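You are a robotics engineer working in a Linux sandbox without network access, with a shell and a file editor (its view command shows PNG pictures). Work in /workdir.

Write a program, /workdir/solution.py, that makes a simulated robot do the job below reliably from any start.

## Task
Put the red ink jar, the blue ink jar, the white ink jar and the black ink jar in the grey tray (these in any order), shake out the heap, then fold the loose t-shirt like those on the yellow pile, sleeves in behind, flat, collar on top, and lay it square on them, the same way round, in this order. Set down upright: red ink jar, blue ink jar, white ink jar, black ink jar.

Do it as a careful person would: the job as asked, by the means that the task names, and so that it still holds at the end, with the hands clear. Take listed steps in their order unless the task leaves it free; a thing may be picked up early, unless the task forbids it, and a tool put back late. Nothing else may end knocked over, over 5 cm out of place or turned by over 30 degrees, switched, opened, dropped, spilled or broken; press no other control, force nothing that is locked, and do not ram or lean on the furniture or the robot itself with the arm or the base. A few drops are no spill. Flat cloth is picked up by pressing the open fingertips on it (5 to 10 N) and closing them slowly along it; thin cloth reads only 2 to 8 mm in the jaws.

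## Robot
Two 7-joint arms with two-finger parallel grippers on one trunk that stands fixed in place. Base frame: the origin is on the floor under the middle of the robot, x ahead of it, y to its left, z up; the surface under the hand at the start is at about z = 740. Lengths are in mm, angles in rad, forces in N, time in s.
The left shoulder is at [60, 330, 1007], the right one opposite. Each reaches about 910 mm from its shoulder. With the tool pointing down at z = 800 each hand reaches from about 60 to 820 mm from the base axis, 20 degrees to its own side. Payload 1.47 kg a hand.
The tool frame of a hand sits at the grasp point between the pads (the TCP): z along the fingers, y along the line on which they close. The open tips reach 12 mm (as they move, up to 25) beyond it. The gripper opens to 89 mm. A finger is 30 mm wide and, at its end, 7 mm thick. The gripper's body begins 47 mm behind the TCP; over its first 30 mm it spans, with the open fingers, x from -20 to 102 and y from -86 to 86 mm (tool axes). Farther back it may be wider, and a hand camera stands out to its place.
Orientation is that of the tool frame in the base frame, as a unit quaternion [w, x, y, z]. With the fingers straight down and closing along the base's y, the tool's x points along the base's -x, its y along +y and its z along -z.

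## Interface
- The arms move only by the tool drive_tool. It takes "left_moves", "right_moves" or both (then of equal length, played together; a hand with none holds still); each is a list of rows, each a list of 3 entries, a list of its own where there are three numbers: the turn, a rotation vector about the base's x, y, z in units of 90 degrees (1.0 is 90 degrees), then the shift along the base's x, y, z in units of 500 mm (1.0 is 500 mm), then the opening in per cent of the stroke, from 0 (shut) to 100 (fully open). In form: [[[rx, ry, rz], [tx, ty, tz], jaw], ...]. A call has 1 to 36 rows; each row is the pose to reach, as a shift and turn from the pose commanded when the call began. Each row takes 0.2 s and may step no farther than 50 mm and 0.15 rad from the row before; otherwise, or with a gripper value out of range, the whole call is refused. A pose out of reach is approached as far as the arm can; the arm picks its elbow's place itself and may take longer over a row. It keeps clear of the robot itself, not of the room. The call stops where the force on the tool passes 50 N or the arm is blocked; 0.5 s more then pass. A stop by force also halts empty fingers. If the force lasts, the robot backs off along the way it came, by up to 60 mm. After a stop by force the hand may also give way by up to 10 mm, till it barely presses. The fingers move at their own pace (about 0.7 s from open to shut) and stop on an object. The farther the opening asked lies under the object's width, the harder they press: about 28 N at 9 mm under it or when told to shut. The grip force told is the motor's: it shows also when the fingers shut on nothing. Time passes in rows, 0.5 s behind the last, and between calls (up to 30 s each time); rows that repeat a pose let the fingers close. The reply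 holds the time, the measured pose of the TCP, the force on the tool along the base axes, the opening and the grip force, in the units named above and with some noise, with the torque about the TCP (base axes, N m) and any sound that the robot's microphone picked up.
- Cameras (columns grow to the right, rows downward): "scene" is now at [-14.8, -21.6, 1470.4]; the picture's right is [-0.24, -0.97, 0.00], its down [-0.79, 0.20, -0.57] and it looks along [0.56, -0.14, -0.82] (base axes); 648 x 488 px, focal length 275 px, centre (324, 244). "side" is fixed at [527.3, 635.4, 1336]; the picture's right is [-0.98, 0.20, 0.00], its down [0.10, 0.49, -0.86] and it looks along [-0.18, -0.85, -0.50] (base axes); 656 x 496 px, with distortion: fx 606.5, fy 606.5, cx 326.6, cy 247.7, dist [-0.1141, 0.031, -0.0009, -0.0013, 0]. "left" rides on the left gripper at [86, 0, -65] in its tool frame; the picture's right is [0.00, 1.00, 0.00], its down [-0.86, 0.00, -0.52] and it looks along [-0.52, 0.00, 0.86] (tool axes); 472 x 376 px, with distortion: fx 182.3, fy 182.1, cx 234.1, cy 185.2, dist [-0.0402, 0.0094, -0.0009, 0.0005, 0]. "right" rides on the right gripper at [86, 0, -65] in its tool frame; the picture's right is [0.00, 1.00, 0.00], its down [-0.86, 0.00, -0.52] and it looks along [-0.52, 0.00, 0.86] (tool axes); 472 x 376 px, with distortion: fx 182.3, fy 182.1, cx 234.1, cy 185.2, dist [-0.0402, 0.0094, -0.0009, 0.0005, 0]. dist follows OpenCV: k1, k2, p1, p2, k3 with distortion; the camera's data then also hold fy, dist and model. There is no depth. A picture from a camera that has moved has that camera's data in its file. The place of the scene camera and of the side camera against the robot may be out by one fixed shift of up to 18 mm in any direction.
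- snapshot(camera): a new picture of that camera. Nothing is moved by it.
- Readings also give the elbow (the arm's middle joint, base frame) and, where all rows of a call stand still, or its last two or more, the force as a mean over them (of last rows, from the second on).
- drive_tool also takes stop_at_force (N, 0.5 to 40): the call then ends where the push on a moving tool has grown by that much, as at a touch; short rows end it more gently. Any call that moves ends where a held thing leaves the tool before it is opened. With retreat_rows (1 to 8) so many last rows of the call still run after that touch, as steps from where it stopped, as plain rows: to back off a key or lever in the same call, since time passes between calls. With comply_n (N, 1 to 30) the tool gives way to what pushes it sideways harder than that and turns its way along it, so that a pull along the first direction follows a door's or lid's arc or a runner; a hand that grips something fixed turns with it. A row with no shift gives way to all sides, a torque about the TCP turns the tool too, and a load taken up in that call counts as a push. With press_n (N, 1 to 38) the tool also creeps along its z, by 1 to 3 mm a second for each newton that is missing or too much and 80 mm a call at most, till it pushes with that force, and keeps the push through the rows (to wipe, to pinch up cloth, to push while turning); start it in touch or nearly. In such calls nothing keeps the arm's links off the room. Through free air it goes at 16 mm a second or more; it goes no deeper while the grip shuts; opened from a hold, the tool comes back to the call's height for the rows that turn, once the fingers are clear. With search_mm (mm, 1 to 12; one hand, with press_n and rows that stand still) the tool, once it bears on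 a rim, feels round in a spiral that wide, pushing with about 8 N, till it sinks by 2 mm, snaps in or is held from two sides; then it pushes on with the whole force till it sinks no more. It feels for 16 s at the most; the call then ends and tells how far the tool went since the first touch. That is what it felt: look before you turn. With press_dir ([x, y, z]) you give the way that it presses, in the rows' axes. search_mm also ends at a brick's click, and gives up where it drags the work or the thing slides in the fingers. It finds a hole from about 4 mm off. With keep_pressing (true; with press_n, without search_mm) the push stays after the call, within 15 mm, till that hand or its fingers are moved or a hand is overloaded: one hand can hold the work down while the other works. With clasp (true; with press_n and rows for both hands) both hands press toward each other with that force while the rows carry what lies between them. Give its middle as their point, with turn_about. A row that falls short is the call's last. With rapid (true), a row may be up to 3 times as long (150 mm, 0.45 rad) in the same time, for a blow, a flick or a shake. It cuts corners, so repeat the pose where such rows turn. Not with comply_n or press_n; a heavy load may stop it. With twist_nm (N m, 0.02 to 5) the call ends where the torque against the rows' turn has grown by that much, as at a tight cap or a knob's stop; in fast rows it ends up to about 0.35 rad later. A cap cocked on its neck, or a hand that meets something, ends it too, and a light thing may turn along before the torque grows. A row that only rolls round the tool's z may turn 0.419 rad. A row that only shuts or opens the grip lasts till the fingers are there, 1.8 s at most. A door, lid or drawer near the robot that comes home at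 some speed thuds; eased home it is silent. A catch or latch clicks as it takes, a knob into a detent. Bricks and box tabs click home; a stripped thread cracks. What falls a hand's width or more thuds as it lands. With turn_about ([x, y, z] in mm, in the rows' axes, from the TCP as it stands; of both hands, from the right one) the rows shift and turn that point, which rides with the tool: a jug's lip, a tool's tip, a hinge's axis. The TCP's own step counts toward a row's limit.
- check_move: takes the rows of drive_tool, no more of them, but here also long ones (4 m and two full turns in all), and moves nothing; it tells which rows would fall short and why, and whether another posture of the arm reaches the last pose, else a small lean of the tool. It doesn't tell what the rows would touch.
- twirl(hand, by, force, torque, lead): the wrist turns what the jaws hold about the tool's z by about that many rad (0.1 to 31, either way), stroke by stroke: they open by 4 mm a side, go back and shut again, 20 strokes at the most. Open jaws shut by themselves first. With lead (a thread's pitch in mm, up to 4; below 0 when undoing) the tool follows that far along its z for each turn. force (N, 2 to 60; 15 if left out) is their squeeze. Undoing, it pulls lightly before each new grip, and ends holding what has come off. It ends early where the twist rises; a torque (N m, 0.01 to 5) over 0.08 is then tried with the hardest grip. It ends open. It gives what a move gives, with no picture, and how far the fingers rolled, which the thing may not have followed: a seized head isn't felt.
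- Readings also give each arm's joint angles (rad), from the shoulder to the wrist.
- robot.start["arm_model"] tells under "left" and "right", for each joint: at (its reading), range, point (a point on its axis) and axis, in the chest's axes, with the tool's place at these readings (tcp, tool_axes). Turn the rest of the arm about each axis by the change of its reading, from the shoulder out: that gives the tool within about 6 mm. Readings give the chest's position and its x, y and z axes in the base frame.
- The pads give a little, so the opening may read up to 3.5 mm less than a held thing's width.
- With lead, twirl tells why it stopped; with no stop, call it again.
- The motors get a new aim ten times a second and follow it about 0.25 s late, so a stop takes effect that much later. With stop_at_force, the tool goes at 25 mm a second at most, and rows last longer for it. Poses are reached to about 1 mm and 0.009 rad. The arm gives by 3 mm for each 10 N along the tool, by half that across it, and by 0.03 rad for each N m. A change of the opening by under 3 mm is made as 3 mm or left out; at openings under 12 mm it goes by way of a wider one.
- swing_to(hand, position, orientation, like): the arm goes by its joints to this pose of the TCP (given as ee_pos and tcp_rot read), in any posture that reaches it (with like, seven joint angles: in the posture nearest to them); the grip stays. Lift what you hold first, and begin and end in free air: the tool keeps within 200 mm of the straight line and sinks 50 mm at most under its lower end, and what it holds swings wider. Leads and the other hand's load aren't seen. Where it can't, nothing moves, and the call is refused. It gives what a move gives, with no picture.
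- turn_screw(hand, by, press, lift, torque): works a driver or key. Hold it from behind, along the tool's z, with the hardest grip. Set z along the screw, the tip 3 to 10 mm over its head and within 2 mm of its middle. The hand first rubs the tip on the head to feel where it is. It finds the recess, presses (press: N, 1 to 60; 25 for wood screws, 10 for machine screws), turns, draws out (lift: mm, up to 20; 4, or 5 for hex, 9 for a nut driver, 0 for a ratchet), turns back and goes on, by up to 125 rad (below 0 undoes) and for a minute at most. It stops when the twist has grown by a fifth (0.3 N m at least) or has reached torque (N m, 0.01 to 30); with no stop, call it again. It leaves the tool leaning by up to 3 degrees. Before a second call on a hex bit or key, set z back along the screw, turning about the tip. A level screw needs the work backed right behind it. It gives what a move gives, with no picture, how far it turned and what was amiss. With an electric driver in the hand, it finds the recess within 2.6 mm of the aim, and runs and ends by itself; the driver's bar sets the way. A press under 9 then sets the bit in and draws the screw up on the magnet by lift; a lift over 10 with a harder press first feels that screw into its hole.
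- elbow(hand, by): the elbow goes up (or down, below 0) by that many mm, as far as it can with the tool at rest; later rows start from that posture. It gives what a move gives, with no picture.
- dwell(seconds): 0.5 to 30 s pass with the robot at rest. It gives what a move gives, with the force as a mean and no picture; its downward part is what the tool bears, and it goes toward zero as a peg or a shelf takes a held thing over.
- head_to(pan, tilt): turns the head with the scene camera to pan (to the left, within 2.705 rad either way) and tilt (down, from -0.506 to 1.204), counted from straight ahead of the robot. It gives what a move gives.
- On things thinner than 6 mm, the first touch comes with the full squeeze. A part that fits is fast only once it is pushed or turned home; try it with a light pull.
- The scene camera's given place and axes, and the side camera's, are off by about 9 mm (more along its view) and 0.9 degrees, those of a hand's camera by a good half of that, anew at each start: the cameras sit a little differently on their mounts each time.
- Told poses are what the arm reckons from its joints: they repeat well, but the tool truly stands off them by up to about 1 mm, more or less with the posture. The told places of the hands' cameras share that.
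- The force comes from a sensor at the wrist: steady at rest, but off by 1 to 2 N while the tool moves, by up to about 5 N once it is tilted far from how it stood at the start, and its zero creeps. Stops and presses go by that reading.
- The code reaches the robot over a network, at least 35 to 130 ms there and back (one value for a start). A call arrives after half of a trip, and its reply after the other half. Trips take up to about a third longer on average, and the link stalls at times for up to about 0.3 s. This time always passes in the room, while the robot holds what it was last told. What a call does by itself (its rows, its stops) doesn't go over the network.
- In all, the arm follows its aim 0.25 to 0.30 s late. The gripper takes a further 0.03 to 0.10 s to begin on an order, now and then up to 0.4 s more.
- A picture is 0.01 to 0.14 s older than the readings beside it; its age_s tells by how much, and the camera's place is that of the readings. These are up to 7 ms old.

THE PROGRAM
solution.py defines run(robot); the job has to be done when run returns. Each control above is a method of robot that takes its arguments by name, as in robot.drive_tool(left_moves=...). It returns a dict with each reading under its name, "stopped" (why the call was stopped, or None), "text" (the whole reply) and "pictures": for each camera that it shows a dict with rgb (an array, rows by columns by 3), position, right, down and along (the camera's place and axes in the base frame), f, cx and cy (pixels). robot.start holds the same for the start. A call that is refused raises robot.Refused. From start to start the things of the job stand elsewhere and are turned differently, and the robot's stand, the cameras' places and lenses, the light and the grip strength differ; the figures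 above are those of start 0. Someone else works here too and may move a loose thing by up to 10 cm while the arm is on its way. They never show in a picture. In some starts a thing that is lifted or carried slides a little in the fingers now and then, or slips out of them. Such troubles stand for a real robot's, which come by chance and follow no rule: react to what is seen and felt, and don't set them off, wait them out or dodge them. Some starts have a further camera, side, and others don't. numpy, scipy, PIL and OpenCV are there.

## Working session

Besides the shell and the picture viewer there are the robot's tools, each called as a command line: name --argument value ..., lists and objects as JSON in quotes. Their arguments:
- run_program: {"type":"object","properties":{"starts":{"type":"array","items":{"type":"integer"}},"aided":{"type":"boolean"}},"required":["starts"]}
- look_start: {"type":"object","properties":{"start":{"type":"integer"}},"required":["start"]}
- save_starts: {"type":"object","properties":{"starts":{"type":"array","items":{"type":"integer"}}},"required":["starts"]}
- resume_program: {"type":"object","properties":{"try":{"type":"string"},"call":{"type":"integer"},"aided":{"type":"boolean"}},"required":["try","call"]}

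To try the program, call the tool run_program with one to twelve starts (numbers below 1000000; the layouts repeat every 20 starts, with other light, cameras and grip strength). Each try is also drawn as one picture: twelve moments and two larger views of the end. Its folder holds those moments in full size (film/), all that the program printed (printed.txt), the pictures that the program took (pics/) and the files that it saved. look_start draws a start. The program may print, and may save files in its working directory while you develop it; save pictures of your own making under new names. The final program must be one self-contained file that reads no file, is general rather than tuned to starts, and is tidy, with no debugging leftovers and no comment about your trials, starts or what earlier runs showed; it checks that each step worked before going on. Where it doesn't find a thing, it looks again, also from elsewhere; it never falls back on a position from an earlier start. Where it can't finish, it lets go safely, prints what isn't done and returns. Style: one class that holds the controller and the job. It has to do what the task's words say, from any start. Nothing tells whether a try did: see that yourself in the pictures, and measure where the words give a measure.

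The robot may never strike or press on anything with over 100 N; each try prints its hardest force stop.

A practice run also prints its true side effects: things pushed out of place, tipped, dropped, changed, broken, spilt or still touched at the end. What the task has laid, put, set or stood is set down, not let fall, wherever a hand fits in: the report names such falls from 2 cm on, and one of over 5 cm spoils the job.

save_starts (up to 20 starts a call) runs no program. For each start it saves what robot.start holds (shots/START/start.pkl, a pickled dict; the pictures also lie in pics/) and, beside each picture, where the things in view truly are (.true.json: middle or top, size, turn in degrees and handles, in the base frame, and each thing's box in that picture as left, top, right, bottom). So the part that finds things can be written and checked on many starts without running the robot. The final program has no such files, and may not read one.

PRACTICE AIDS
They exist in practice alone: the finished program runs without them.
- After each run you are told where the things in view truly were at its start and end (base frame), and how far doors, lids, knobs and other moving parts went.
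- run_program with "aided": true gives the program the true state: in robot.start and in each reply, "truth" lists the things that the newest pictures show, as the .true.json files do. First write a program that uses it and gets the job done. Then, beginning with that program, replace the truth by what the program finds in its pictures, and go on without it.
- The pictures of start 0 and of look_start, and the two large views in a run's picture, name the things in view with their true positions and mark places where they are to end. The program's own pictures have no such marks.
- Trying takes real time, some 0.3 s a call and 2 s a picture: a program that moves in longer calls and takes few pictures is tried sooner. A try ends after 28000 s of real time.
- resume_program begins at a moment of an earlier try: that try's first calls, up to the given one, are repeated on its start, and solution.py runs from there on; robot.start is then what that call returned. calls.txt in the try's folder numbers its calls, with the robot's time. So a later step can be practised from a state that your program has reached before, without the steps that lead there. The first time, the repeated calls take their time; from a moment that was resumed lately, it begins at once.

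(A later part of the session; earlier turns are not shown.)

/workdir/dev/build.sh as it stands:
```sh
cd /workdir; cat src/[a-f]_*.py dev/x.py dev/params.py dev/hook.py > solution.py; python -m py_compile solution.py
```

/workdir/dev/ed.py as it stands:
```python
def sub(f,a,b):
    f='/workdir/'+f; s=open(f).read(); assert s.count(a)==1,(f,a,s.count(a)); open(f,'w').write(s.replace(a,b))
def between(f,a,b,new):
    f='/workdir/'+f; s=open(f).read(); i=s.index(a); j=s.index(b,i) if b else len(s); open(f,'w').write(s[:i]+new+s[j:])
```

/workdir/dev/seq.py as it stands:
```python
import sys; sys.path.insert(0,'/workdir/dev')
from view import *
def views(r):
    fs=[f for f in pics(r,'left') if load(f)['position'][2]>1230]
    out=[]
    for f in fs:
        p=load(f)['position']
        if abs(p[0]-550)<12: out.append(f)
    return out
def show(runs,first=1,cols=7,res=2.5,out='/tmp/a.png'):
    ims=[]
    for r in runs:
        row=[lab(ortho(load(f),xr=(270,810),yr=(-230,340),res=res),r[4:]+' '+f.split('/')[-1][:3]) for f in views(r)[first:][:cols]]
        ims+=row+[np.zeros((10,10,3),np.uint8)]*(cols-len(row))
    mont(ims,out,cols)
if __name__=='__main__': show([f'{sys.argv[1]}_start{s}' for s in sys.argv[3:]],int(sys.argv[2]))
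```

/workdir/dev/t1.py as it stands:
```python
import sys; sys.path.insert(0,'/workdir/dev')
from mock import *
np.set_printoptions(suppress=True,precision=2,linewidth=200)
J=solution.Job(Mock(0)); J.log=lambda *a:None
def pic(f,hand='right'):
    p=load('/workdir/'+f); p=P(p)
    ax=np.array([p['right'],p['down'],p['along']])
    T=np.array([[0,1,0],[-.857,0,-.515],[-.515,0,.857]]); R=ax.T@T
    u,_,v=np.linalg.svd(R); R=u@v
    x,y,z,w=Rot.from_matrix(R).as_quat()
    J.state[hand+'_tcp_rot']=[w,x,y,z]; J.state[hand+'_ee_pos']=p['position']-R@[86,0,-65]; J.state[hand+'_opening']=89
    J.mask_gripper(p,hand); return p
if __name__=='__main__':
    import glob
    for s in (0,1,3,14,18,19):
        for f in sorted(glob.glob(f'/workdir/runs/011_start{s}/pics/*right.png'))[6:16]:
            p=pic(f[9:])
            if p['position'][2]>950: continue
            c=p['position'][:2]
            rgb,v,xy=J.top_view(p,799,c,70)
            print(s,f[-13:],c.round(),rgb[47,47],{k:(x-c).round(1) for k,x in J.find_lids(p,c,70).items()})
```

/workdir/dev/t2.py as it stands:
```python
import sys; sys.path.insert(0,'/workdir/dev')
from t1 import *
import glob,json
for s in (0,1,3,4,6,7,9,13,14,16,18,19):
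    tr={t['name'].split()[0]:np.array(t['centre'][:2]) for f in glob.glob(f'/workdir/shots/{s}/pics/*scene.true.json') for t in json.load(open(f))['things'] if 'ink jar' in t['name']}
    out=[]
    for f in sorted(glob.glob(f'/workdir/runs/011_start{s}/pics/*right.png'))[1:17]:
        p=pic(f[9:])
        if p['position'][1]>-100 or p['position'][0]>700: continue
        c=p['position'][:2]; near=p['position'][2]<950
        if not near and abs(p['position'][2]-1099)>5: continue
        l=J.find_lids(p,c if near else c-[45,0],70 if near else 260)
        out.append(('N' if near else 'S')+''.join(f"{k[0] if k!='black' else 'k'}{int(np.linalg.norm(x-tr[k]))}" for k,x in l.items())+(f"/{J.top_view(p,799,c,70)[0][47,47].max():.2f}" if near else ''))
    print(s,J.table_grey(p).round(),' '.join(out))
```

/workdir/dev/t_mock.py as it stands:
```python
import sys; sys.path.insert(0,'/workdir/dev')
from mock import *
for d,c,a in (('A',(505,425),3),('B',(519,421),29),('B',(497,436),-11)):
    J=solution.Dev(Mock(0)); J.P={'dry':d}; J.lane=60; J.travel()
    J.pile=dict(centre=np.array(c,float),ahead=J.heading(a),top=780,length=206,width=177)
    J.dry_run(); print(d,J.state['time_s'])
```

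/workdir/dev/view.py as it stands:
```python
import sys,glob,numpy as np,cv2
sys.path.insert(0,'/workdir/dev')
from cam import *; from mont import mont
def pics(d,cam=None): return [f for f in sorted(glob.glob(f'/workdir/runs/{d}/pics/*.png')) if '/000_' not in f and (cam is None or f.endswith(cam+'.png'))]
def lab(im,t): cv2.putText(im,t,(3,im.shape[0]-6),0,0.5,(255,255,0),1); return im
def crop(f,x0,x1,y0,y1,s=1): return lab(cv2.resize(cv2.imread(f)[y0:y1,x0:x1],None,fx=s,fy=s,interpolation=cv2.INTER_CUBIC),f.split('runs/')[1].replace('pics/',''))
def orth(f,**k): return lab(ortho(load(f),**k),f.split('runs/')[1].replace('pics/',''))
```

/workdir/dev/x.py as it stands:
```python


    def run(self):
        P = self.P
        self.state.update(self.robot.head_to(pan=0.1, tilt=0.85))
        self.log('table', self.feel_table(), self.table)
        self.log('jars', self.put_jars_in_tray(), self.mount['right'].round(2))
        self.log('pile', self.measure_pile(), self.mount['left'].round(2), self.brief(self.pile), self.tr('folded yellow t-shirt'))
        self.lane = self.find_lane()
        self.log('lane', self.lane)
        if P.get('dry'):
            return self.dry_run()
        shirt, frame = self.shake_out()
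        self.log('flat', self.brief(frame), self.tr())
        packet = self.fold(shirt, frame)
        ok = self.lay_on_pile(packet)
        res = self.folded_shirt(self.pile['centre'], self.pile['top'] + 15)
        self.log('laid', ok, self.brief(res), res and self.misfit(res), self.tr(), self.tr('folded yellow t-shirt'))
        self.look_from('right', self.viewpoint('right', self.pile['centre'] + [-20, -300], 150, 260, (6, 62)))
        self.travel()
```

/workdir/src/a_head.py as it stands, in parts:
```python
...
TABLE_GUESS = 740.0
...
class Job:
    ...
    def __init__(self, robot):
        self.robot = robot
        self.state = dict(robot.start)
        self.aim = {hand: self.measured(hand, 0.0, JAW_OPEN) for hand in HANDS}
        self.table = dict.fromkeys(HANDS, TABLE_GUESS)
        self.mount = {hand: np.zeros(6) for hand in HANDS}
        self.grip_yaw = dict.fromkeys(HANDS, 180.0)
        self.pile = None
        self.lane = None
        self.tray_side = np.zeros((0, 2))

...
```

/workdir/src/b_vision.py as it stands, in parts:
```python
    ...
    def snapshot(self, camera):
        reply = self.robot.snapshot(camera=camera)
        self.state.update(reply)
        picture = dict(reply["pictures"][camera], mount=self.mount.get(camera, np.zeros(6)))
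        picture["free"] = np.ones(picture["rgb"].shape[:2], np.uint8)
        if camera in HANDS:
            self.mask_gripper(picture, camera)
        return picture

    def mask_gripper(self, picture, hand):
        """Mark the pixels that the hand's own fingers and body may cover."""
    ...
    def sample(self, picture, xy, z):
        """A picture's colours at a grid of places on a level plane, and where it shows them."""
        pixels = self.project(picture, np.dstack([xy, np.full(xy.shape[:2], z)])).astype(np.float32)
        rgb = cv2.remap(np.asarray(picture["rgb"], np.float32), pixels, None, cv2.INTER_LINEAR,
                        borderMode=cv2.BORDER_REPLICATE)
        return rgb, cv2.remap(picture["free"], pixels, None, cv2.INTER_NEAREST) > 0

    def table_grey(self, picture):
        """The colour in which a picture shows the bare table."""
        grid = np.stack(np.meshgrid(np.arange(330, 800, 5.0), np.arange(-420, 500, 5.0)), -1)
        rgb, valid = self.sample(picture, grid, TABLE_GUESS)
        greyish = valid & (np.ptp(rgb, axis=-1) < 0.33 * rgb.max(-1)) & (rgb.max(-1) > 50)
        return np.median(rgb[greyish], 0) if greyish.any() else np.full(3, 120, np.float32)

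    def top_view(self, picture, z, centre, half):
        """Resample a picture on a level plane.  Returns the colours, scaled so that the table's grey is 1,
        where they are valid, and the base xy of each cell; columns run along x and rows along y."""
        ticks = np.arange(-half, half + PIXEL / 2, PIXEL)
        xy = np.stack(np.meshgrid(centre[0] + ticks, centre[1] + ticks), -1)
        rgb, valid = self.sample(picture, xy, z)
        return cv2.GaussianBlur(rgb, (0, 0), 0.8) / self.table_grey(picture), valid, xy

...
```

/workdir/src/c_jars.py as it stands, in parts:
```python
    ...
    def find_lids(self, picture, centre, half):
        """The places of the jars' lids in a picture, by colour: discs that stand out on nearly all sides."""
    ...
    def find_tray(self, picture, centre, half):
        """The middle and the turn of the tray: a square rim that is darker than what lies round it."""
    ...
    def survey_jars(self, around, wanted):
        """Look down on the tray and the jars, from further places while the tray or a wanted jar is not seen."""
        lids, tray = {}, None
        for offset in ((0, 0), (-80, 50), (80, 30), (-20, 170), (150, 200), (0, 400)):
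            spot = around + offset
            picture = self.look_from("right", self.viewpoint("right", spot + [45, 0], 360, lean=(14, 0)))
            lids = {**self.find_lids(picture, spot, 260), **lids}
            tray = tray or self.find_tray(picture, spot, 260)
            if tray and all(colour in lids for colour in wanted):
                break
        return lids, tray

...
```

```bash
cd /workdir; python - <<'E'
import sys; sys.path.insert(0,'dev')
from ed import *
between('src/b_vision.py','''    def table_grey(self''','''    def top_view(self''','''    def table_grey(self, picture, camera):
        """The colour in which a camera shows the bare table, from its last picture that had much of it."""
        grid = np.stack(np.meshgrid(np.arange(330, 800, 5.0), np.arange(-420, 500, 5.0)), -1)
        rgb, valid = self.sample(picture, grid, TABLE_GUESS)
        greyish = valid & (np.ptp(rgb, axis=-1) < 0.33 * rgb.max(-1)) & (rgb.max(-1) > 50)
        if greyish.mean() > 0.15:
            self.grey[camera] = np.median(rgb[greyish], 0)
        return self.grey.get(camera, np.full(3, 120, np.float32))

''')
sub('src/b_vision.py','/ self.table_grey(picture), valid','/ picture["grey"], valid')
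sub('src/b_vision.py','''            self.mask_gripper(picture, camera)
''','''            self.mask_gripper(picture, camera)
        picture["grey"] = self.table_grey(picture, camera)
''')
sub('src/a_head.py','''        self.grip_yaw =''','''        self.grey = {}
        self.grip_yaw =''')
sub('dev/t1.py','J.mask_gripper(p,hand); return p','J.mask_gripper(p,hand); p["grey"]=J.table_grey(p,hand); return p')
sub('dev/t2.py','J.table_grey(p).round()','p["grey"].round()')
E
sh dev/build.sh; python dev/t2.py
```

```text
0 [129. 133. 127.] Sr10b12w14k9 Sr9b11w13k9 Nb6/1.59 Sr10b161w14k9 Nr4/1.59 Sr158b160w15k9 Nk4/0.48 Sr157b160w16k9 Nk4/0.45 Sr157b160w15k8 Nk5/0.51
1 [102. 110. 108.] Sr4b1w3k6 Sr4b2w3k6 Nr3/1.62 Sr162b2w3k6 Nb3/1.21 Sr162b164w3k6 Nk3/0.48 Sr162b164w3k8 Nk2/0.46 Sr162b164w3k9 Nk2/0.48
3 [124. 124. 112.] Sr3b3w1k3 Sr3b2w1k5 Nr6/1.49 Sr171b3w1k3 Nb7k12/1.25 Sr170b170w1k5 Nk7/0.34 Sr170b170w2 Nw6/1.72 Sr169b169w168
4 [139. 134. 122.] Sr6b5w7k9 Sr8b7w8k11 Nr0w10/1.71 Sr170b7w8k11 Nb0k8/1.49 Sr170b171w8k11 N/0.61 Sr170b171w9 Nw1/2.55 Sr170b171w172
6 [128. 135. 127.] Sr3b4w3k4 Sr2b4w3k5 Nr4/1.60 Sr159b4w3k5 Nb6/1.40 Sr159b163w3k5 Nk4/0.54 Sr159b163w3 Nw4/2.02 Sr159b163w162
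7 [106. 113. 110.] Sr3b7w3k5 Sr2b5w3k4 Nb8/1.44 Sr2b155w3k4 Nr8/1.59 Sr157b156w3k4 Nk8/0.43 Sr157b156w2 Nw7/1.88 Sr157b156w159
9 [119. 127. 121.] Sr6b5w4 Sr5b4w5k4 Sr7b5w6k7 Nr5/1.46 Sr170b5w31k6 Nb5/1.07 Sr170b164w31k7 Nw36k4/0.42 Sr170b164w30 Nw28/1.90 Sr170b164w170
13 [126. 138. 136.] Sr2b1w1k4 Sr2b1w2k4 Nb5k11/1.17 Sr2b166w2k4 Nr4/1.58 Sr169b165w2k5 Nk5/1.29 Sr169b165w2 Nw7/1.96 Sr169b164w166
14 [125. 133. 123.] Sr6b4w5k6 Sr6b4w5k7 Nb2/1.35 Sr6b173w6k7 Nr2/1.47 Sr168b173w6k8 Nk2/0.46 Sr168b172w5k8 Nk2/0.52 Sr168b172w5k8 Nk2/0.47
16 [127. 129. 119.] Sr8b7w8k11 Sr9b7w8k11 Nr2/1.61 Sr172b7w8k10 Nb4/1.36 Sr172b172w9k11 Nk3/0.50 Sr172b172w9 Nw3/1.68 Sr172b172w173
18 [144. 137. 122.] Sr10b9w6k13 Sr9b9w6k14 Nr10w13/1.63 Sr180b9w6k13 Nb11k13/1.23 Sr179b179w5k14 Nk12/0.39 Sr178b179w4k14 Nk12/0.46 Sr178b179w3k14 Nk12/0.43
19 [140. 143. 134.] Sr7b6w7k6 Sr6b6w7k6 Nr6/1.41 Sr163b5w8k6 Nb7/1.31 Sr163b165w8k6 Nk6/0.38 Sr163b165w8k6 Nk6/0.39 Sr163b165w8k6 Nk6/0.45
```

```bash
cd /workdir; sed -i 's/(0.2 < high) \& (high < 0.6)/(0.2 < high) \& (high < 0.68)/' src/b_vision.py
cat > dev/params.py <<'E'
PARAMS = {
 0: dict(), 1: dict(away=1), 2: dict(hang=2), 3: dict(away=1, hang=2), 5: dict(hang=3), 8: dict(away=1, hang=3),
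 10: dict(sflip=0), 16: dict(away=1, sflip=0),
 4: dict(), 6: dict(hang=2), 9: dict(hang=3), 13: dict(siderun=200),
}
E
sh dev/build.sh; python dev/t2.py | grep -o 'k[12][0-9][0-9]\|N/[0-9.]*'; python dev/t_mock.py | grep -v far
```

```text
k260
k226
k224
A 127.80000000000004
B 129.60000000000002
B 129.40000000000003
```

```bash
cd /workdir; cat > dev/t3.py <<'E'
import sys; sys.path.insert(0,'/workdir/dev')
from t1 import *
import glob
for s in (4,9):
  for f in sorted(glob.glob(f'/workdir/runs/011_start{s}/pics/*right.png'))[13:17]:
    p=pic(f[9:]); c=p['position'][:2]
    if abs(p['position'][2]-1099)>5: continue
    t=J.find_tray(p,c-[45,0],260); print(s,t['centre'].round(),t['angle'],{k:(x-t['centre']).round() for k,x in J.find_lids(p,c-[45,0],260).items()})
E
python dev/t3.py
```

```text
4 [ 589. -204.] 25 {'red': array([17., 49.]), 'blue': array([ 46., -15.]), 'white': array([-196.,  -44.]), 'black': array([45., 23.])}
4 [ 589. -204.] 21 {'red': array([17., 49.]), 'blue': array([ 46., -15.]), 'white': array([-46.,  19.]), 'black': array([-19.,  46.])}
9 [ 535. -320.] 5 {'red': array([30., 42.]), 'blue': array([ 33., -39.]), 'white': array([-204.,   -8.])}
9 [ 534. -321.] 5 {'red': array([31., 43.]), 'blue': array([ 33., -38.]), 'white': array([-41.,  34.]), 'black': array([-7., 54.])}
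```

```bash
cd /workdir; python - <<'E'
import sys; sys.path.insert(0,'dev')
from ed import *
sub('src/c_jars.py','''        """Look down on the tray and the jars, from further places while the tray or a wanted jar is not seen."""
''','''        """Look down on the tray and the jars, from further places while the tray or a wanted jar is not seen.
        A black lid does not stand out from the tray's floor, so it counts only outside the tray."""
''')
sub('src/c_jars.py','''            if tray and all(colour in lids for colour in wanted):
''','''            if tray and "black" in lids and cv2.pointPolygonTest(np.float32(tray["corners"]), lids["black"].tolist(), False) > 0:
                del lids["black"]
            if tray and all(colour in lids for colour in wanted):
''')
E
sh dev/build.sh; python -c "
import cv2,numpy as np
print(cv2.pointPolygonTest(np.float32([[0,0],[1,0],[1,1],[0,1]]),np.array([.5,.5]).tolist(),False))"
```

```text
1.0
```

run_program --starts '[0,1,2,3,5,8,10,16,4,6,9,13]' --aided true

```text
start 0: the program ran to its end; ended at 396 s after 259 calls; force stops 0; side effects: none; picture: runs/012_start0/film.png
truly, at the start (base frame, mm): red ink jar middle [425.0, -236.0, 774.0], turned -179.0 degrees; jar tray top [556.0, -273.0, 753.0], turned -89.0 degrees; blue ink jar middle [427.0, -316.0, 774.0], turned -139.0 degrees; white ink jar middle [353.0, -237.0, 774.0], turned -99.0 degrees; black ink jar middle [355.0, -317.0, 774.0], turned -59.0 degrees; yellow t-shirt middle [539.0, 93.0, 772.0], its own corners (two of the hem, then the upper outer ends) [[460.0, 89.0, 741.0], [532.0, 97.0, 741.0], [588.0, -5.0, 741.0], [484.0, 170.0, 741.0]], the middle of its top edge [623.0, 71.0, 745.0], 21% lying open; jar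 board middle [476.0, -275.0, 744.0], turned -89.0 degrees; grey tray middle [556.0, -273.0, 761.0], turned -89.0 degrees
truly, at the end (base frame, mm): red ink jar middle [590.0, -241.0, 778.0], turned -179.0 degrees; jar tray top [556.0, -273.0, 753.0], turned -89.0 degrees; blue ink jar middle [596.0, -314.0, 778.0], turned -139.0 degrees; white ink jar middle [520.0, -246.0, 778.0], turned -99.0 degrees; black ink jar middle [521.0, -317.0, 778.0], turned -59.0 degrees; yellow t-shirt middle [508.0, 423.0, 796.0], its own corners (two of the hem, then the upper outer ends) [[579.0, 474.0, 785.0], [577.0, 415.0, 791.0], [531.0, 456.0, 809.0], [525.0, 416.0, 806.0]], the middle of its top edge [621.0, 452.0, 780.0], 27% lying open; folded yellow t-shirt middle [508.0, 424.0, 771.0], turned -75.0 degrees; jar board middle [476.0, -275.0, 744.0], turned -89.0 degrees; grey tray middle [556.0, -273.0, 761.0], turned -89.0 degrees; folded yellow t-shirt middle [518.0, 436.0, 750.0], turned -78.0 degrees

start 1: the program ran to its end; ended at 395 s after 243 calls; force stops 0; side effects: none; picture: runs/012_start1/film.png
truly, at the start (base frame, mm): red ink jar middle [438.0, -223.0, 774.0], turned 175.0 degrees; jar tray top [564.0, -274.0, 753.0], turned -95.0 degrees; blue ink jar middle [431.0, -303.0, 774.0], turned -145.0 degrees; white ink jar middle [366.0, -217.0, 774.0], turned -105.0 degrees; black ink jar middle [359.0, -297.0, 774.0], turned -65.0 degrees; yellow t-shirt middle [539.0, 93.0, 772.0], its own corners (two of the hem, then the upper outer ends) [[460.0, 89.0, 741.0], [532.0, 97.0, 741.0], [588.0, -5.0, 741.0], [484.0, 170.0, 741.0]], the middle of its top edge [623.0, 71.0, 745.0], 21% lying open; jar board middle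 [484.0, -267.0, 744.0], turned -95.0 degrees; grey tray middle [564.0, -274.0, 761.0], turned -95.0 degrees
truly, at the end (base frame, mm): red ink jar middle [601.0, -243.0, 778.0], turned 175.0 degrees; jar tray top [564.0, -274.0, 753.0], turned -95.0 degrees; blue ink jar middle [596.0, -312.0, 778.0], turned -147.0 degrees; white ink jar middle [534.0, -235.0, 778.0], turned -105.0 degrees; black ink jar middle [527.0, -302.0, 778.0], turned -65.0 degrees; yellow t-shirt middle [508.0, 416.0, 798.0], its own corners (two of the hem, then the upper outer ends) [[565.0, 480.0, 787.0], [602.0, 425.0, 790.0], [520.0, 422.0, 791.0], [480.0, 421.0, 793.0]], the middle of its top edge [614.0, 467.0, 783.0], 27% lying open; folded yellow t-shirt middle [518.0, 420.0, 771.0], turned -59.0 degrees; jar board middle [484.0, -267.0, 744.0], turned -95.0 degrees; grey tray middle [564.0, -274.0, 761.0], turned -95.0 degrees; folded yellow t-shirt middle [523.0, 424.0, 750.0], turned -62.0 degrees

start 2: the program ran to its end; ended at 368 s after 239 calls; force stops 0; side effects: none; picture: runs/012_start2/film.png
truly, at the start (base frame, mm): red ink jar middle [446.0, -232.0, 774.0], turned -178.0 degrees; jar tray top [577.0, -268.0, 753.0], turned -88.0 degrees; blue ink jar middle [448.0, -312.0, 774.0], turned -138.0 degrees; white ink jar middle [374.0, -234.0, 774.0], turned -98.0 degrees; black ink jar middle [376.0, -314.0, 774.0], turned -58.0 degrees; yellow t-shirt middle [539.0, 93.0, 772.0], its own corners (two of the hem, then the upper outer ends) [[460.0, 89.0, 741.0], [532.0, 97.0, 741.0], [588.0, -5.0, 741.0], [484.0, 170.0, 741.0]], the middle of its top edge [623.0, 71.0, 745.0], 21% lying open; jar board middle [497.0, -270.0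, 744.0], turned -88.0 degrees; grey tray middle [577.0, -268.0, 761.0], turned -88.0 degrees
truly, at the end (base frame, mm): red ink jar middle [610.0, -233.0, 778.0], turned -178.0 degrees; jar tray top [577.0, -268.0, 753.0], turned -88.0 degrees; blue ink jar middle [614.0, -304.0, 778.0], turned -139.0 degrees; white ink jar middle [541.0, -235.0, 778.0], turned -98.0 degrees; black ink jar middle [543.0, -305.0, 778.0], turned -61.0 degrees; yellow t-shirt middle [535.0, 57.0, 748.0], its own corners (two of the hem, then the upper outer ends) [[750.0, 96.0, 754.0], [745.0, 16.0, 764.0], [454.0, -1.0, 761.0], [466.0, 70.0, 767.0]], the middle of its top edge [345.0, 47.0, 742.0], 46% lying open; jar board middle [497.0, -270.0, 744.0], turned -88.0 degrees; grey tray middle [577.0, -268.0, 761.0], turned -88.0 degrees
Traceback (most recent call last):
  File "solution.py", line 1163, in run
    try: Dev(robot).run()
         ~~~~~~~~~~~~~~^^
  File "solution.py", line 1060, in run
    ok = self.lay_on_pile(packet)
  File "solution.py", line 1013, in lay_on_pile
    bite, half = P.get('cbite', 28), max(packet["width"] / 2 - P.get('cin', 20), 64)
                                         ~~~~~~^^^^^^^^^
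TypeError: 'NoneType' object is not subscriptable

start 3: the program ran to its end; ended at 347 s after 228 calls; force stops 1, the hardest at 50 N; side effects: tee pile was pushed out of place; picture: runs/012_start3/film.png
truly, at the start (base frame, mm): red ink jar middle [442.0, -215.0, 774.0], turned 174.0 degrees; jar tray top [568.0, -267.0, 753.0], turned -96.0 degrees; blue ink jar middle [434.0, -294.0, 774.0], turned -146.0 degrees; white ink jar middle [371.0, -207.0, 774.0], turned -106.0 degrees; black ink jar middle [363.0, -287.0, 774.0], turned -66.0 degrees; yellow t-shirt middle [539.0, 93.0, 772.0], its own corners (two of the hem, then the upper outer ends) [[460.0, 89.0, 741.0], [532.0, 97.0, 741.0], [588.0, -5.0, 741.0], [484.0, 170.0, 741.0]], the middle of its top edge [623.0, 71.0, 745.0], 21% lying open; jar board middle [488.0, -259.0, 744.0], turned -96.0 degrees; grey tray middle [568.0, -267.0, 761.0], turned -96.0 degrees; folded yellow t-shirt middle [486.0, 422.0, 771.0], turned -78.0 degrees; folded yellow t-shirt middle [497.0, 434.0, 750.0], turned -81.0 degrees
truly, at the end (base frame, mm): red ink jar middle [606.0, -234.0, 778.0], turned 174.0 degrees; jar tray top [568.0, -267.0, 753.0], turned -96.0 degrees; blue ink jar middle [599.0, -305.0, 778.0], turned -147.0 degrees; white ink jar middle [535.0, -231.0, 778.0], turned -106.0 degrees; black ink jar middle [529.0, -304.0, 778.0], turned -62.0 degrees; yellow t-shirt middle [517.0, 105.0, 746.0], its own corners (two of the hem, then the upper outer ends) [[736.0, 232.0, 751.0], [739.0, 38.0, 754.0], [448.0, 58.0, 767.0], [410.0, 304.0, 741.0]], the middle of its top edge [319.0, 63.0, 743.0], 71% lying open; jar board middle [488.0, -259.0, 744.0], turned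 -96.0 degrees; grey tray middle [568.0, -267.0, 761.0], turned -96.0 degrees
Traceback (most recent call last):
  File "solution.py", line 1163, in run
    try: Dev(robot).run()
         ~~~~~~~~~~~~~~^^
  File "solution.py", line 1060, in run
    ok = self.lay_on_pile(packet)
  File "solution.py", line 1013, in lay_on_pile
    bite, half = P.get('cbite', 28), max(packet["width"] / 2 - P.get('cin', 20), 64)
                                         ~~~~~~^^^^^^^^^
TypeError: 'NoneType' object is not subscriptable

start 5: the program ran to its end; ended at 349 s after 224 calls; force stops 0; side effects: none; picture: runs/012_start5/film.png
truly, at the start (base frame, mm): red ink jar middle [446.0, -219.0, 774.0], turned 177.0 degrees; jar tray top [573.0, -266.0, 753.0], turned -93.0 degrees; blue ink jar middle [441.0, -298.0, 774.0], turned -143.0 degrees; white ink jar middle [374.0, -214.0, 774.0], turned -103.0 degrees; black ink jar middle [369.0, -294.0, 774.0], turned -63.0 degrees; yellow t-shirt middle [539.0, 93.0, 772.0], its own corners (two of the hem, then the upper outer ends) [[460.0, 89.0, 741.0], [532.0, 97.0, 741.0], [588.0, -5.0, 741.0], [484.0, 170.0, 741.0]], the middle of its top edge [623.0, 71.0, 745.0], 21% lying open; jar board middle [493.0, -261.0, 744.0], turned -93.0 degrees; grey tray middle [573.0, -266.0, 761.0], turned -93.0 degrees
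truly, at the end (base frame, mm): red ink jar middle [610.0, -232.0, 778.0], turned 177.0 degrees; jar tray top [573.0, -266.0, 753.0], turned -93.0 degrees; blue ink jar middle [608.0, -303.0, 778.0], turned -144.0 degrees; white ink jar middle [541.0, -231.0, 778.0], turned -104.0 degrees; black ink jar middle [538.0, -296.0, 778.0], turned -63.0 degrees; yellow t-shirt middle [495.0, 421.0, 798.0], its own corners (two of the hem, then the upper outer ends) [[589.0, 455.0, 786.0], [572.0, 400.0, 791.0], [513.0, 439.0, 814.0], [476.0, 460.0, 800.0]], the middle of its top edge [608.0, 401.0, 783.0], 27% lying open; folded yellow t-shirt middle [503.0, 423.0, 771.0], turned -95.0 degrees; jar board middle [493.0, -261.0, 744.0], turned -93.0 degrees; grey tray middle [573.0, -266.0, 761.0], turned -93.0 degrees; folded yellow t-shirt middle [513.0, 421.0, 750.0], turned -97.0 degrees

start 8: the program ran to its end; ended at 436 s after 281 calls; force stops 0; side effects: none; picture: runs/012_start8/film.png
truly, at the start (base frame, mm): red ink jar middle [437.0, -246.0, 774.0], turned -174.0 degrees; jar tray top [570.0, -272.0, 753.0], turned -84.0 degrees; blue ink jar middle [445.0, -326.0, 774.0], turned -134.0 degrees; white ink jar middle [365.0, -254.0, 774.0], turned -94.0 degrees; black ink jar middle [374.0, -333.0, 774.0], turned -54.0 degrees; yellow t-shirt middle [539.0, 93.0, 772.0], its own corners (two of the hem, then the upper outer ends) [[460.0, 89.0, 741.0], [532.0, 97.0, 741.0], [588.0, -5.0, 741.0], [484.0, 170.0, 741.0]], the middle of its top edge [623.0, 71.0, 745.0], 21% lying open; jar board middle [491.0, -281.0, 744.0], turned -84.0 degrees; grey tray middle [570.0, -272.0, 761.0], turned -84.0 degrees
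truly, at the end (base frame, mm): red ink jar middle [604.0, -231.0, 778.0], turned -173.0 degrees; jar tray top [570.0, -272.0, 753.0], turned -84.0 degrees; blue ink jar middle [610.0, -302.0, 778.0], turned -136.0 degrees; white ink jar middle [532.0, -239.0, 778.0], turned -94.0 degrees; black ink jar middle [533.0, -308.0, 778.0], turned -54.0 degrees; yellow t-shirt middle [501.0, 432.0, 797.0], its own corners (two of the hem, then the upper outer ends) [[585.0, 462.0, 790.0], [581.0, 385.0, 789.0], [492.0, 425.0, 786.0], [493.0, 457.0, 790.0]], the middle of its top edge [619.0, 439.0, 783.0], 27% lying open; folded yellow t-shirt middle [508.0, 433.0, 771.0], turned -88.0 degrees; jar board middle [491.0, -281.0, 744.0], turned -84.0 degrees; grey tray middle [570.0, -272.0, 761.0], turned -84.0 degrees; folded yellow t-shirt middle [518.0, 437.0, 750.0], turned -91.0 degrees

start 10: the program ran to its end; ended at 441 s after 292 calls; force stops 0; side effects: none; picture: runs/012_start10/film.png
truly, at the start (base frame, mm): red ink jar middle [446.0, -243.0, 774.0], turned -169.0 degrees; jar tray top [581.0, -257.0, 753.0], turned -79.0 degrees; blue ink jar middle [461.0, -321.0, 774.0], turned -129.0 degrees; white ink jar middle [375.0, -257.0, 774.0], turned -89.0 degrees; black ink jar middle [391.0, -335.0, 774.0], turned -49.0 degrees; yellow t-shirt middle [539.0, 93.0, 772.0], its own corners (two of the hem, then the upper outer ends) [[460.0, 89.0, 741.0], [532.0, 97.0, 741.0], [588.0, -5.0, 741.0], [484.0, 170.0, 741.0]], the middle of its top edge [623.0, 71.0, 745.0], 21% lying open; jar board middle [503.0, -273.0, 744.0], turned -79.0 degrees; grey tray middle [581.0, -257.0, 761.0], turned -79.0 degrees
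truly, at the end (base frame, mm): red ink jar middle [609.0, -215.0, 778.0], turned -169.0 degrees; jar tray top [581.0, -257.0, 753.0], turned -79.0 degrees; blue ink jar middle [622.0, -285.0, 778.0], turned -129.0 degrees; white ink jar middle [542.0, -232.0, 778.0], turned -89.0 degrees; black ink jar middle [575.0, -307.0, 774.0], turned -70.0 degrees; yellow t-shirt middle [487.0, 47.0, 749.0], its own corners (two of the hem, then the upper outer ends) [[611.0, 204.0, 742.0], [677.0, -98.0, 754.0], [448.0, -75.0, 753.0], [433.0, 209.0, 747.0]], the middle of its top edge [503.0, 36.0, 746.0], 60% lying open; jar board middle [503.0, -273.0, 744.0], turned -79.0 degrees; folded yellow t-shirt middle [511.0, 417.0, 771.0], turned -82.0 degrees; grey tray middle [581.0, -257.0, 761.0], turned -79.0 degrees; folded yellow t-shirt middle [523.0, 427.0, 750.0], turned -85.0 degrees
Traceback (most recent call last):
  File "solution.py", line 1163, in run
    try: Dev(robot).run()
         ~~~~~~~~~~~~~~^^
  File "solution.py", line 1057, in run
    shirt, frame = self.shake_out()
    ^^^^^^^^^^^^
TypeError: cannot unpack non-iterable NoneType object

start 16: the program ran to its end; ended at 391 s after 236 calls; force stops 0; side effects: pressed on window wall with the arm or base; picture: runs/012_start16/film.png
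truly, at the start (base frame, mm): red ink jar middle [450.0, -195.0, 774.0], turned -177.0 degrees; jar tray top [582.0, -228.0, 753.0], turned -87.0 degrees; blue ink jar middle [454.0, -275.0, 774.0], turned -137.0 degrees; white ink jar middle [378.0, -199.0, 774.0], turned -97.0 degrees; black ink jar middle [382.0, -279.0, 774.0], turned -57.0 degrees; yellow t-shirt middle [539.0, 93.0, 772.0], its own corners (two of the hem, then the upper outer ends) [[460.0, 89.0, 741.0], [532.0, 97.0, 741.0], [588.0, -5.0, 741.0], [484.0, 170.0, 741.0]], the middle of its top edge [623.0, 71.0, 745.0], 21% lying open; jar board middle [502.0, -232.0, 744.0], turned -87.0 degrees; grey tray middle [582.0, -228.0, 761.0], turned -87.0 degrees
truly, at the end (base frame, mm): red ink jar middle [614.0, -169.0, 778.0], turned 177.0 degrees; jar tray top [575.0, -203.0, 753.0], turned -93.0 degrees; blue ink jar middle [610.0, -239.0, 778.0], turned -143.0 degrees; white ink jar middle [544.0, -167.0, 778.0], turned -103.0 degrees; black ink jar middle [537.0, -240.0, 778.0], turned -56.0 degrees; yellow t-shirt middle [493.0, 405.0, 798.0], its own corners (two of the hem, then the upper outer ends) [[568.0, 463.0, 797.0], [567.0, 387.0, 787.0], [488.0, 353.0, 805.0], [473.0, 451.0, 790.0]], the middle of its top edge [613.0, 418.0, 783.0], 28% lying open; folded yellow t-shirt middle [499.0, 412.0, 771.0], turned -82.0 degrees; jar board middle [494.0, -204.0, 744.0], turned -94.0 degrees; folded yellow t-shirt middle [510.0, 421.0, 750.0], turned -84.0 degrees; grey tray middle [575.0, -203.0, 761.0], turned -93.0 degrees

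start 4: the program ran to its end; ended at 399 s after 272 calls; force stops 0; side effects: none; picture: runs/012_start4/film.png
truly, at the start (base frame, mm): red ink jar middle [450.0, -224.0, 774.0], turned -156.0 degrees; jar tray top [585.0, -207.0, 753.0], turned -66.0 degrees; blue ink jar middle [483.0, -297.0, 774.0], turned -116.0 degrees; white ink jar middle [385.0, -254.0, 774.0], turned -76.0 degrees; black ink jar middle [418.0, -327.0, 774.0], turned -36.0 degrees; yellow t-shirt middle [533.0, 75.0, 772.0], its own corners (two of the hem, then the upper outer ends) [[612.0, 80.0, 741.0], [540.0, 71.0, 741.0], [484.0, 173.0, 741.0], [588.0, -2.0, 741.0]], the middle of its top edge [449.0, 97.0, 745.0], 20% lying open; grey tray middle [585.0, -207.0, 761.0], turned -66.0 degrees; jar board middle [512.0, -240.0, 744.0], turned -66.0 degrees
truly, at the end (base frame, mm): red ink jar middle [603.0, -157.0, 778.0], turned -155.0 degrees; jar tray top [585.0, -207.0, 753.0], turned -66.0 degrees; blue ink jar middle [632.0, -220.0, 778.0], turned -116.0 degrees; white ink jar middle [539.0, -186.0, 778.0], turned -76.0 degrees; black ink jar middle [490.0, -287.0, 770.0], turned -65.0 degrees; yellow t-shirt middle [484.0, 437.0, 796.0], its own corners (two of the hem, then the upper outer ends) [[564.0, 452.0, 785.0], [535.0, 395.0, 787.0], [487.0, 409.0, 790.0], [516.0, 492.0, 791.0]], the middle of its top edge [596.0, 402.0, 783.0], 28% lying open; folded yellow t-shirt middle [494.0, 435.0, 771.0], turned -100.0 degrees; jar board middle [512.0, -240.0, 744.0], turned -66.0 degrees; folded yellow t-shirt middle [504.0, 433.0, 750.0], turned -103.0 degrees; grey tray middle [585.0, -207.0, 761.0], turned -66.0 degrees

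start 6: the program ran to its end; ended at 405 s after 256 calls; force stops 0; side effects: none; picture: runs/012_start6/film.png
truly, at the start (base frame, mm): red ink jar middle [443.0, -209.0, 774.0], turned 170.0 degrees; jar tray top [564.0, -271.0, 753.0], turned -100.0 degrees; blue ink jar middle [429.0, -288.0, 774.0], turned -150.0 degrees; white ink jar middle [372.0, -196.0, 774.0], turned -110.0 degrees; black ink jar middle [358.0, -275.0, 774.0], turned -70.0 degrees; yellow t-shirt middle [533.0, 75.0, 772.0], its own corners (two of the hem, then the upper outer ends) [[612.0, 79.0, 741.0], [540.0, 71.0, 741.0], [484.0, 173.0, 741.0], [588.0, -2.0, 741.0]], the middle of its top edge [449.0, 97.0, 745.0], 20% lying open; jar board middle [485.0, -257.0, 744.0], turned -100.0 degrees; grey tray middle [564.0, -271.0, 761.0], turned -100.0 degrees
truly, at the end (base frame, mm): red ink jar middle [606.0, -243.0, 778.0], turned 170.0 degrees; jar tray top [565.0, -272.0, 753.0], turned -100.0 degrees; blue ink jar middle [594.0, -310.0, 778.0], turned -150.0 degrees; white ink jar middle [538.0, -232.0, 778.0], turned -110.0 degrees; black ink jar middle [526.0, -298.0, 778.0], turned -70.0 degrees; yellow t-shirt middle [478.0, 420.0, 797.0], its own corners (two of the hem, then the upper outer ends) [[579.0, 452.0, 787.0], [545.0, 378.0, 787.0], [480.0, 391.0, 795.0], [454.0, 465.0, 795.0]], the middle of its top edge [593.0, 393.0, 783.0], 27% lying open; folded yellow t-shirt middle [487.0, 422.0, 771.0], turned -98.0 degrees; jar board middle [485.0, -257.0, 744.0], turned -100.0 degrees; grey tray middle [565.0, -272.0, 761.0], turned -100.0 degrees; folded yellow t-shirt middle [497.0, 419.0, 750.0], turned -100.0 degrees

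start 9: the program ran to its end; ended at 359 s after 256 calls; force stops 0; side effects: none; picture: runs/012_start9/film.png
truly, at the start (base frame, mm): red ink jar middle [395.0, -291.0, 774.0], turned -174.0 degrees; jar tray top [528.0, -317.0, 753.0], turned -84.0 degrees; blue ink jar middle [403.0, -370.0, 774.0], turned -134.0 degrees; white ink jar middle [323.0, -298.0, 774.0], turned -94.0 degrees; black ink jar middle [332.0, -378.0, 774.0], turned -54.0 degrees; yellow t-shirt middle [483.0, 25.0, 772.0], its own corners (two of the hem, then the upper outer ends) [[562.0, 30.0, 741.0], [490.0, 21.0, 741.0], [434.0, 123.0, 741.0], [538.0, -52.0, 741.0]], the middle of its top edge [399.0, 47.0, 745.0], 20% lying open; jar board middle [449.0, -326.0, 744.0], turned -84.0 degrees; grey tray middle [528.0, -317.0, 761.0], turned -84.0 degrees
truly, at the end (base frame, mm): red ink jar middle [560.0, -276.0, 778.0], turned -168.0 degrees; jar tray top [529.0, -317.0, 753.0], turned -84.0 degrees; blue ink jar middle [568.0, -346.0, 778.0], turned -134.0 degrees; white ink jar middle [491.0, -287.0, 778.0], turned -94.0 degrees; black ink jar middle [499.0, -354.0, 778.0], turned -45.0 degrees; yellow t-shirt middle [539.0, 7.0, 745.0], its own corners (two of the hem, then the upper outer ends) [[757.0, 168.0, 745.0], [761.0, -154.0, 747.0], [451.0, -165.0, 742.0], [414.0, 200.0, 749.0]], the middle of its top edge [343.0, 5.0, 743.0], 90% lying open; grey tray middle [529.0, -317.0, 761.0], turned -84.0 degrees; jar board middle [449.0, -326.0, 744.0], turned -84.0 degrees
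Traceback (most recent call last):
  File "solution.py", line 1163, in run
    try: Dev(robot).run()
         ~~~~~~~~~~~~~~^^
  File "solution.py", line 1060, in run
    ok = self.lay_on_pile(packet)
  File "solution.py", line 1013, in lay_on_pile
    bite, half = P.get('cbite', 28), max(packet["width"] / 2 - P.get('cin', 20), 64)
                                         ~~~~~~^^^^^^^^^
TypeError: 'NoneType' object is not subscriptable

start 13: the program ran to its end; ended at 427 s after 285 calls; force stops 0; side effects: none; picture: runs/012_start13/film.png
truly, at the start (base frame, mm): red ink jar middle [435.0, -222.0, 774.0], turned 178.0 degrees; jar tray top [563.0, -268.0, 753.0], turned -92.0 degrees; blue ink jar middle [432.0, -302.0, 774.0], turned -142.0 degrees; white ink jar middle [363.0, -219.0, 774.0], turned -102.0 degrees; black ink jar middle [360.0, -299.0, 774.0], turned -62.0 degrees; yellow t-shirt middle [533.0, 75.0, 772.0], its own corners (two of the hem, then the upper outer ends) [[612.0, 80.0, 741.0], [540.0, 71.0, 741.0], [484.0, 173.0, 741.0], [588.0, -2.0, 741.0]], the middle of its top edge [449.0, 97.0, 745.0], 20% lying open; jar board middle [483.0, -264.0, 744.0], turned -92.0 degrees; grey tray middle [563.0, -268.0, 761.0], turned -92.0 degrees
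truly, at the end (base frame, mm): red ink jar middle [599.0, -234.0, 778.0], turned 178.0 degrees; jar tray top [563.0, -268.0, 753.0], turned -92.0 degrees; blue ink jar middle [597.0, -307.0, 778.0], turned -143.0 degrees; white ink jar middle [529.0, -232.0, 778.0], turned -102.0 degrees; black ink jar middle [527.0, -301.0, 778.0], turned -62.0 degrees; yellow t-shirt middle [495.0, 408.0, 797.0], its own corners (two of the hem, then the upper outer ends) [[590.0, 425.0, 789.0], [565.0, 380.0, 793.0], [521.0, 399.0, 797.0], [467.0, 418.0, 795.0]], the middle of its top edge [599.0, 381.0, 783.0], 25% lying open; folded yellow t-shirt middle [497.0, 408.0, 771.0], turned -98.0 degrees; jar board middle [483.0, -264.0, 744.0], turned -92.0 degrees; folded yellow t-shirt middle [507.0, 404.0, 750.0], turned -101.0 degrees; grey tray middle [563.0, -268.0, 761.0], turned -92.0 degrees
```

```bash
cd /workdir; python - <<'E'
import sys; sys.path.insert(0,'dev')
import seq
seq.show([f'012_start{s}' for s in (0,1,2,3,5,8)],1,7,2.5,'/tmp/a.png')
seq.show([f'012_start{s}' for s in (10,16,4,6,9,13)],1,7,2.5,'/tmp/b.png')
E
```

```text
(no output)
```

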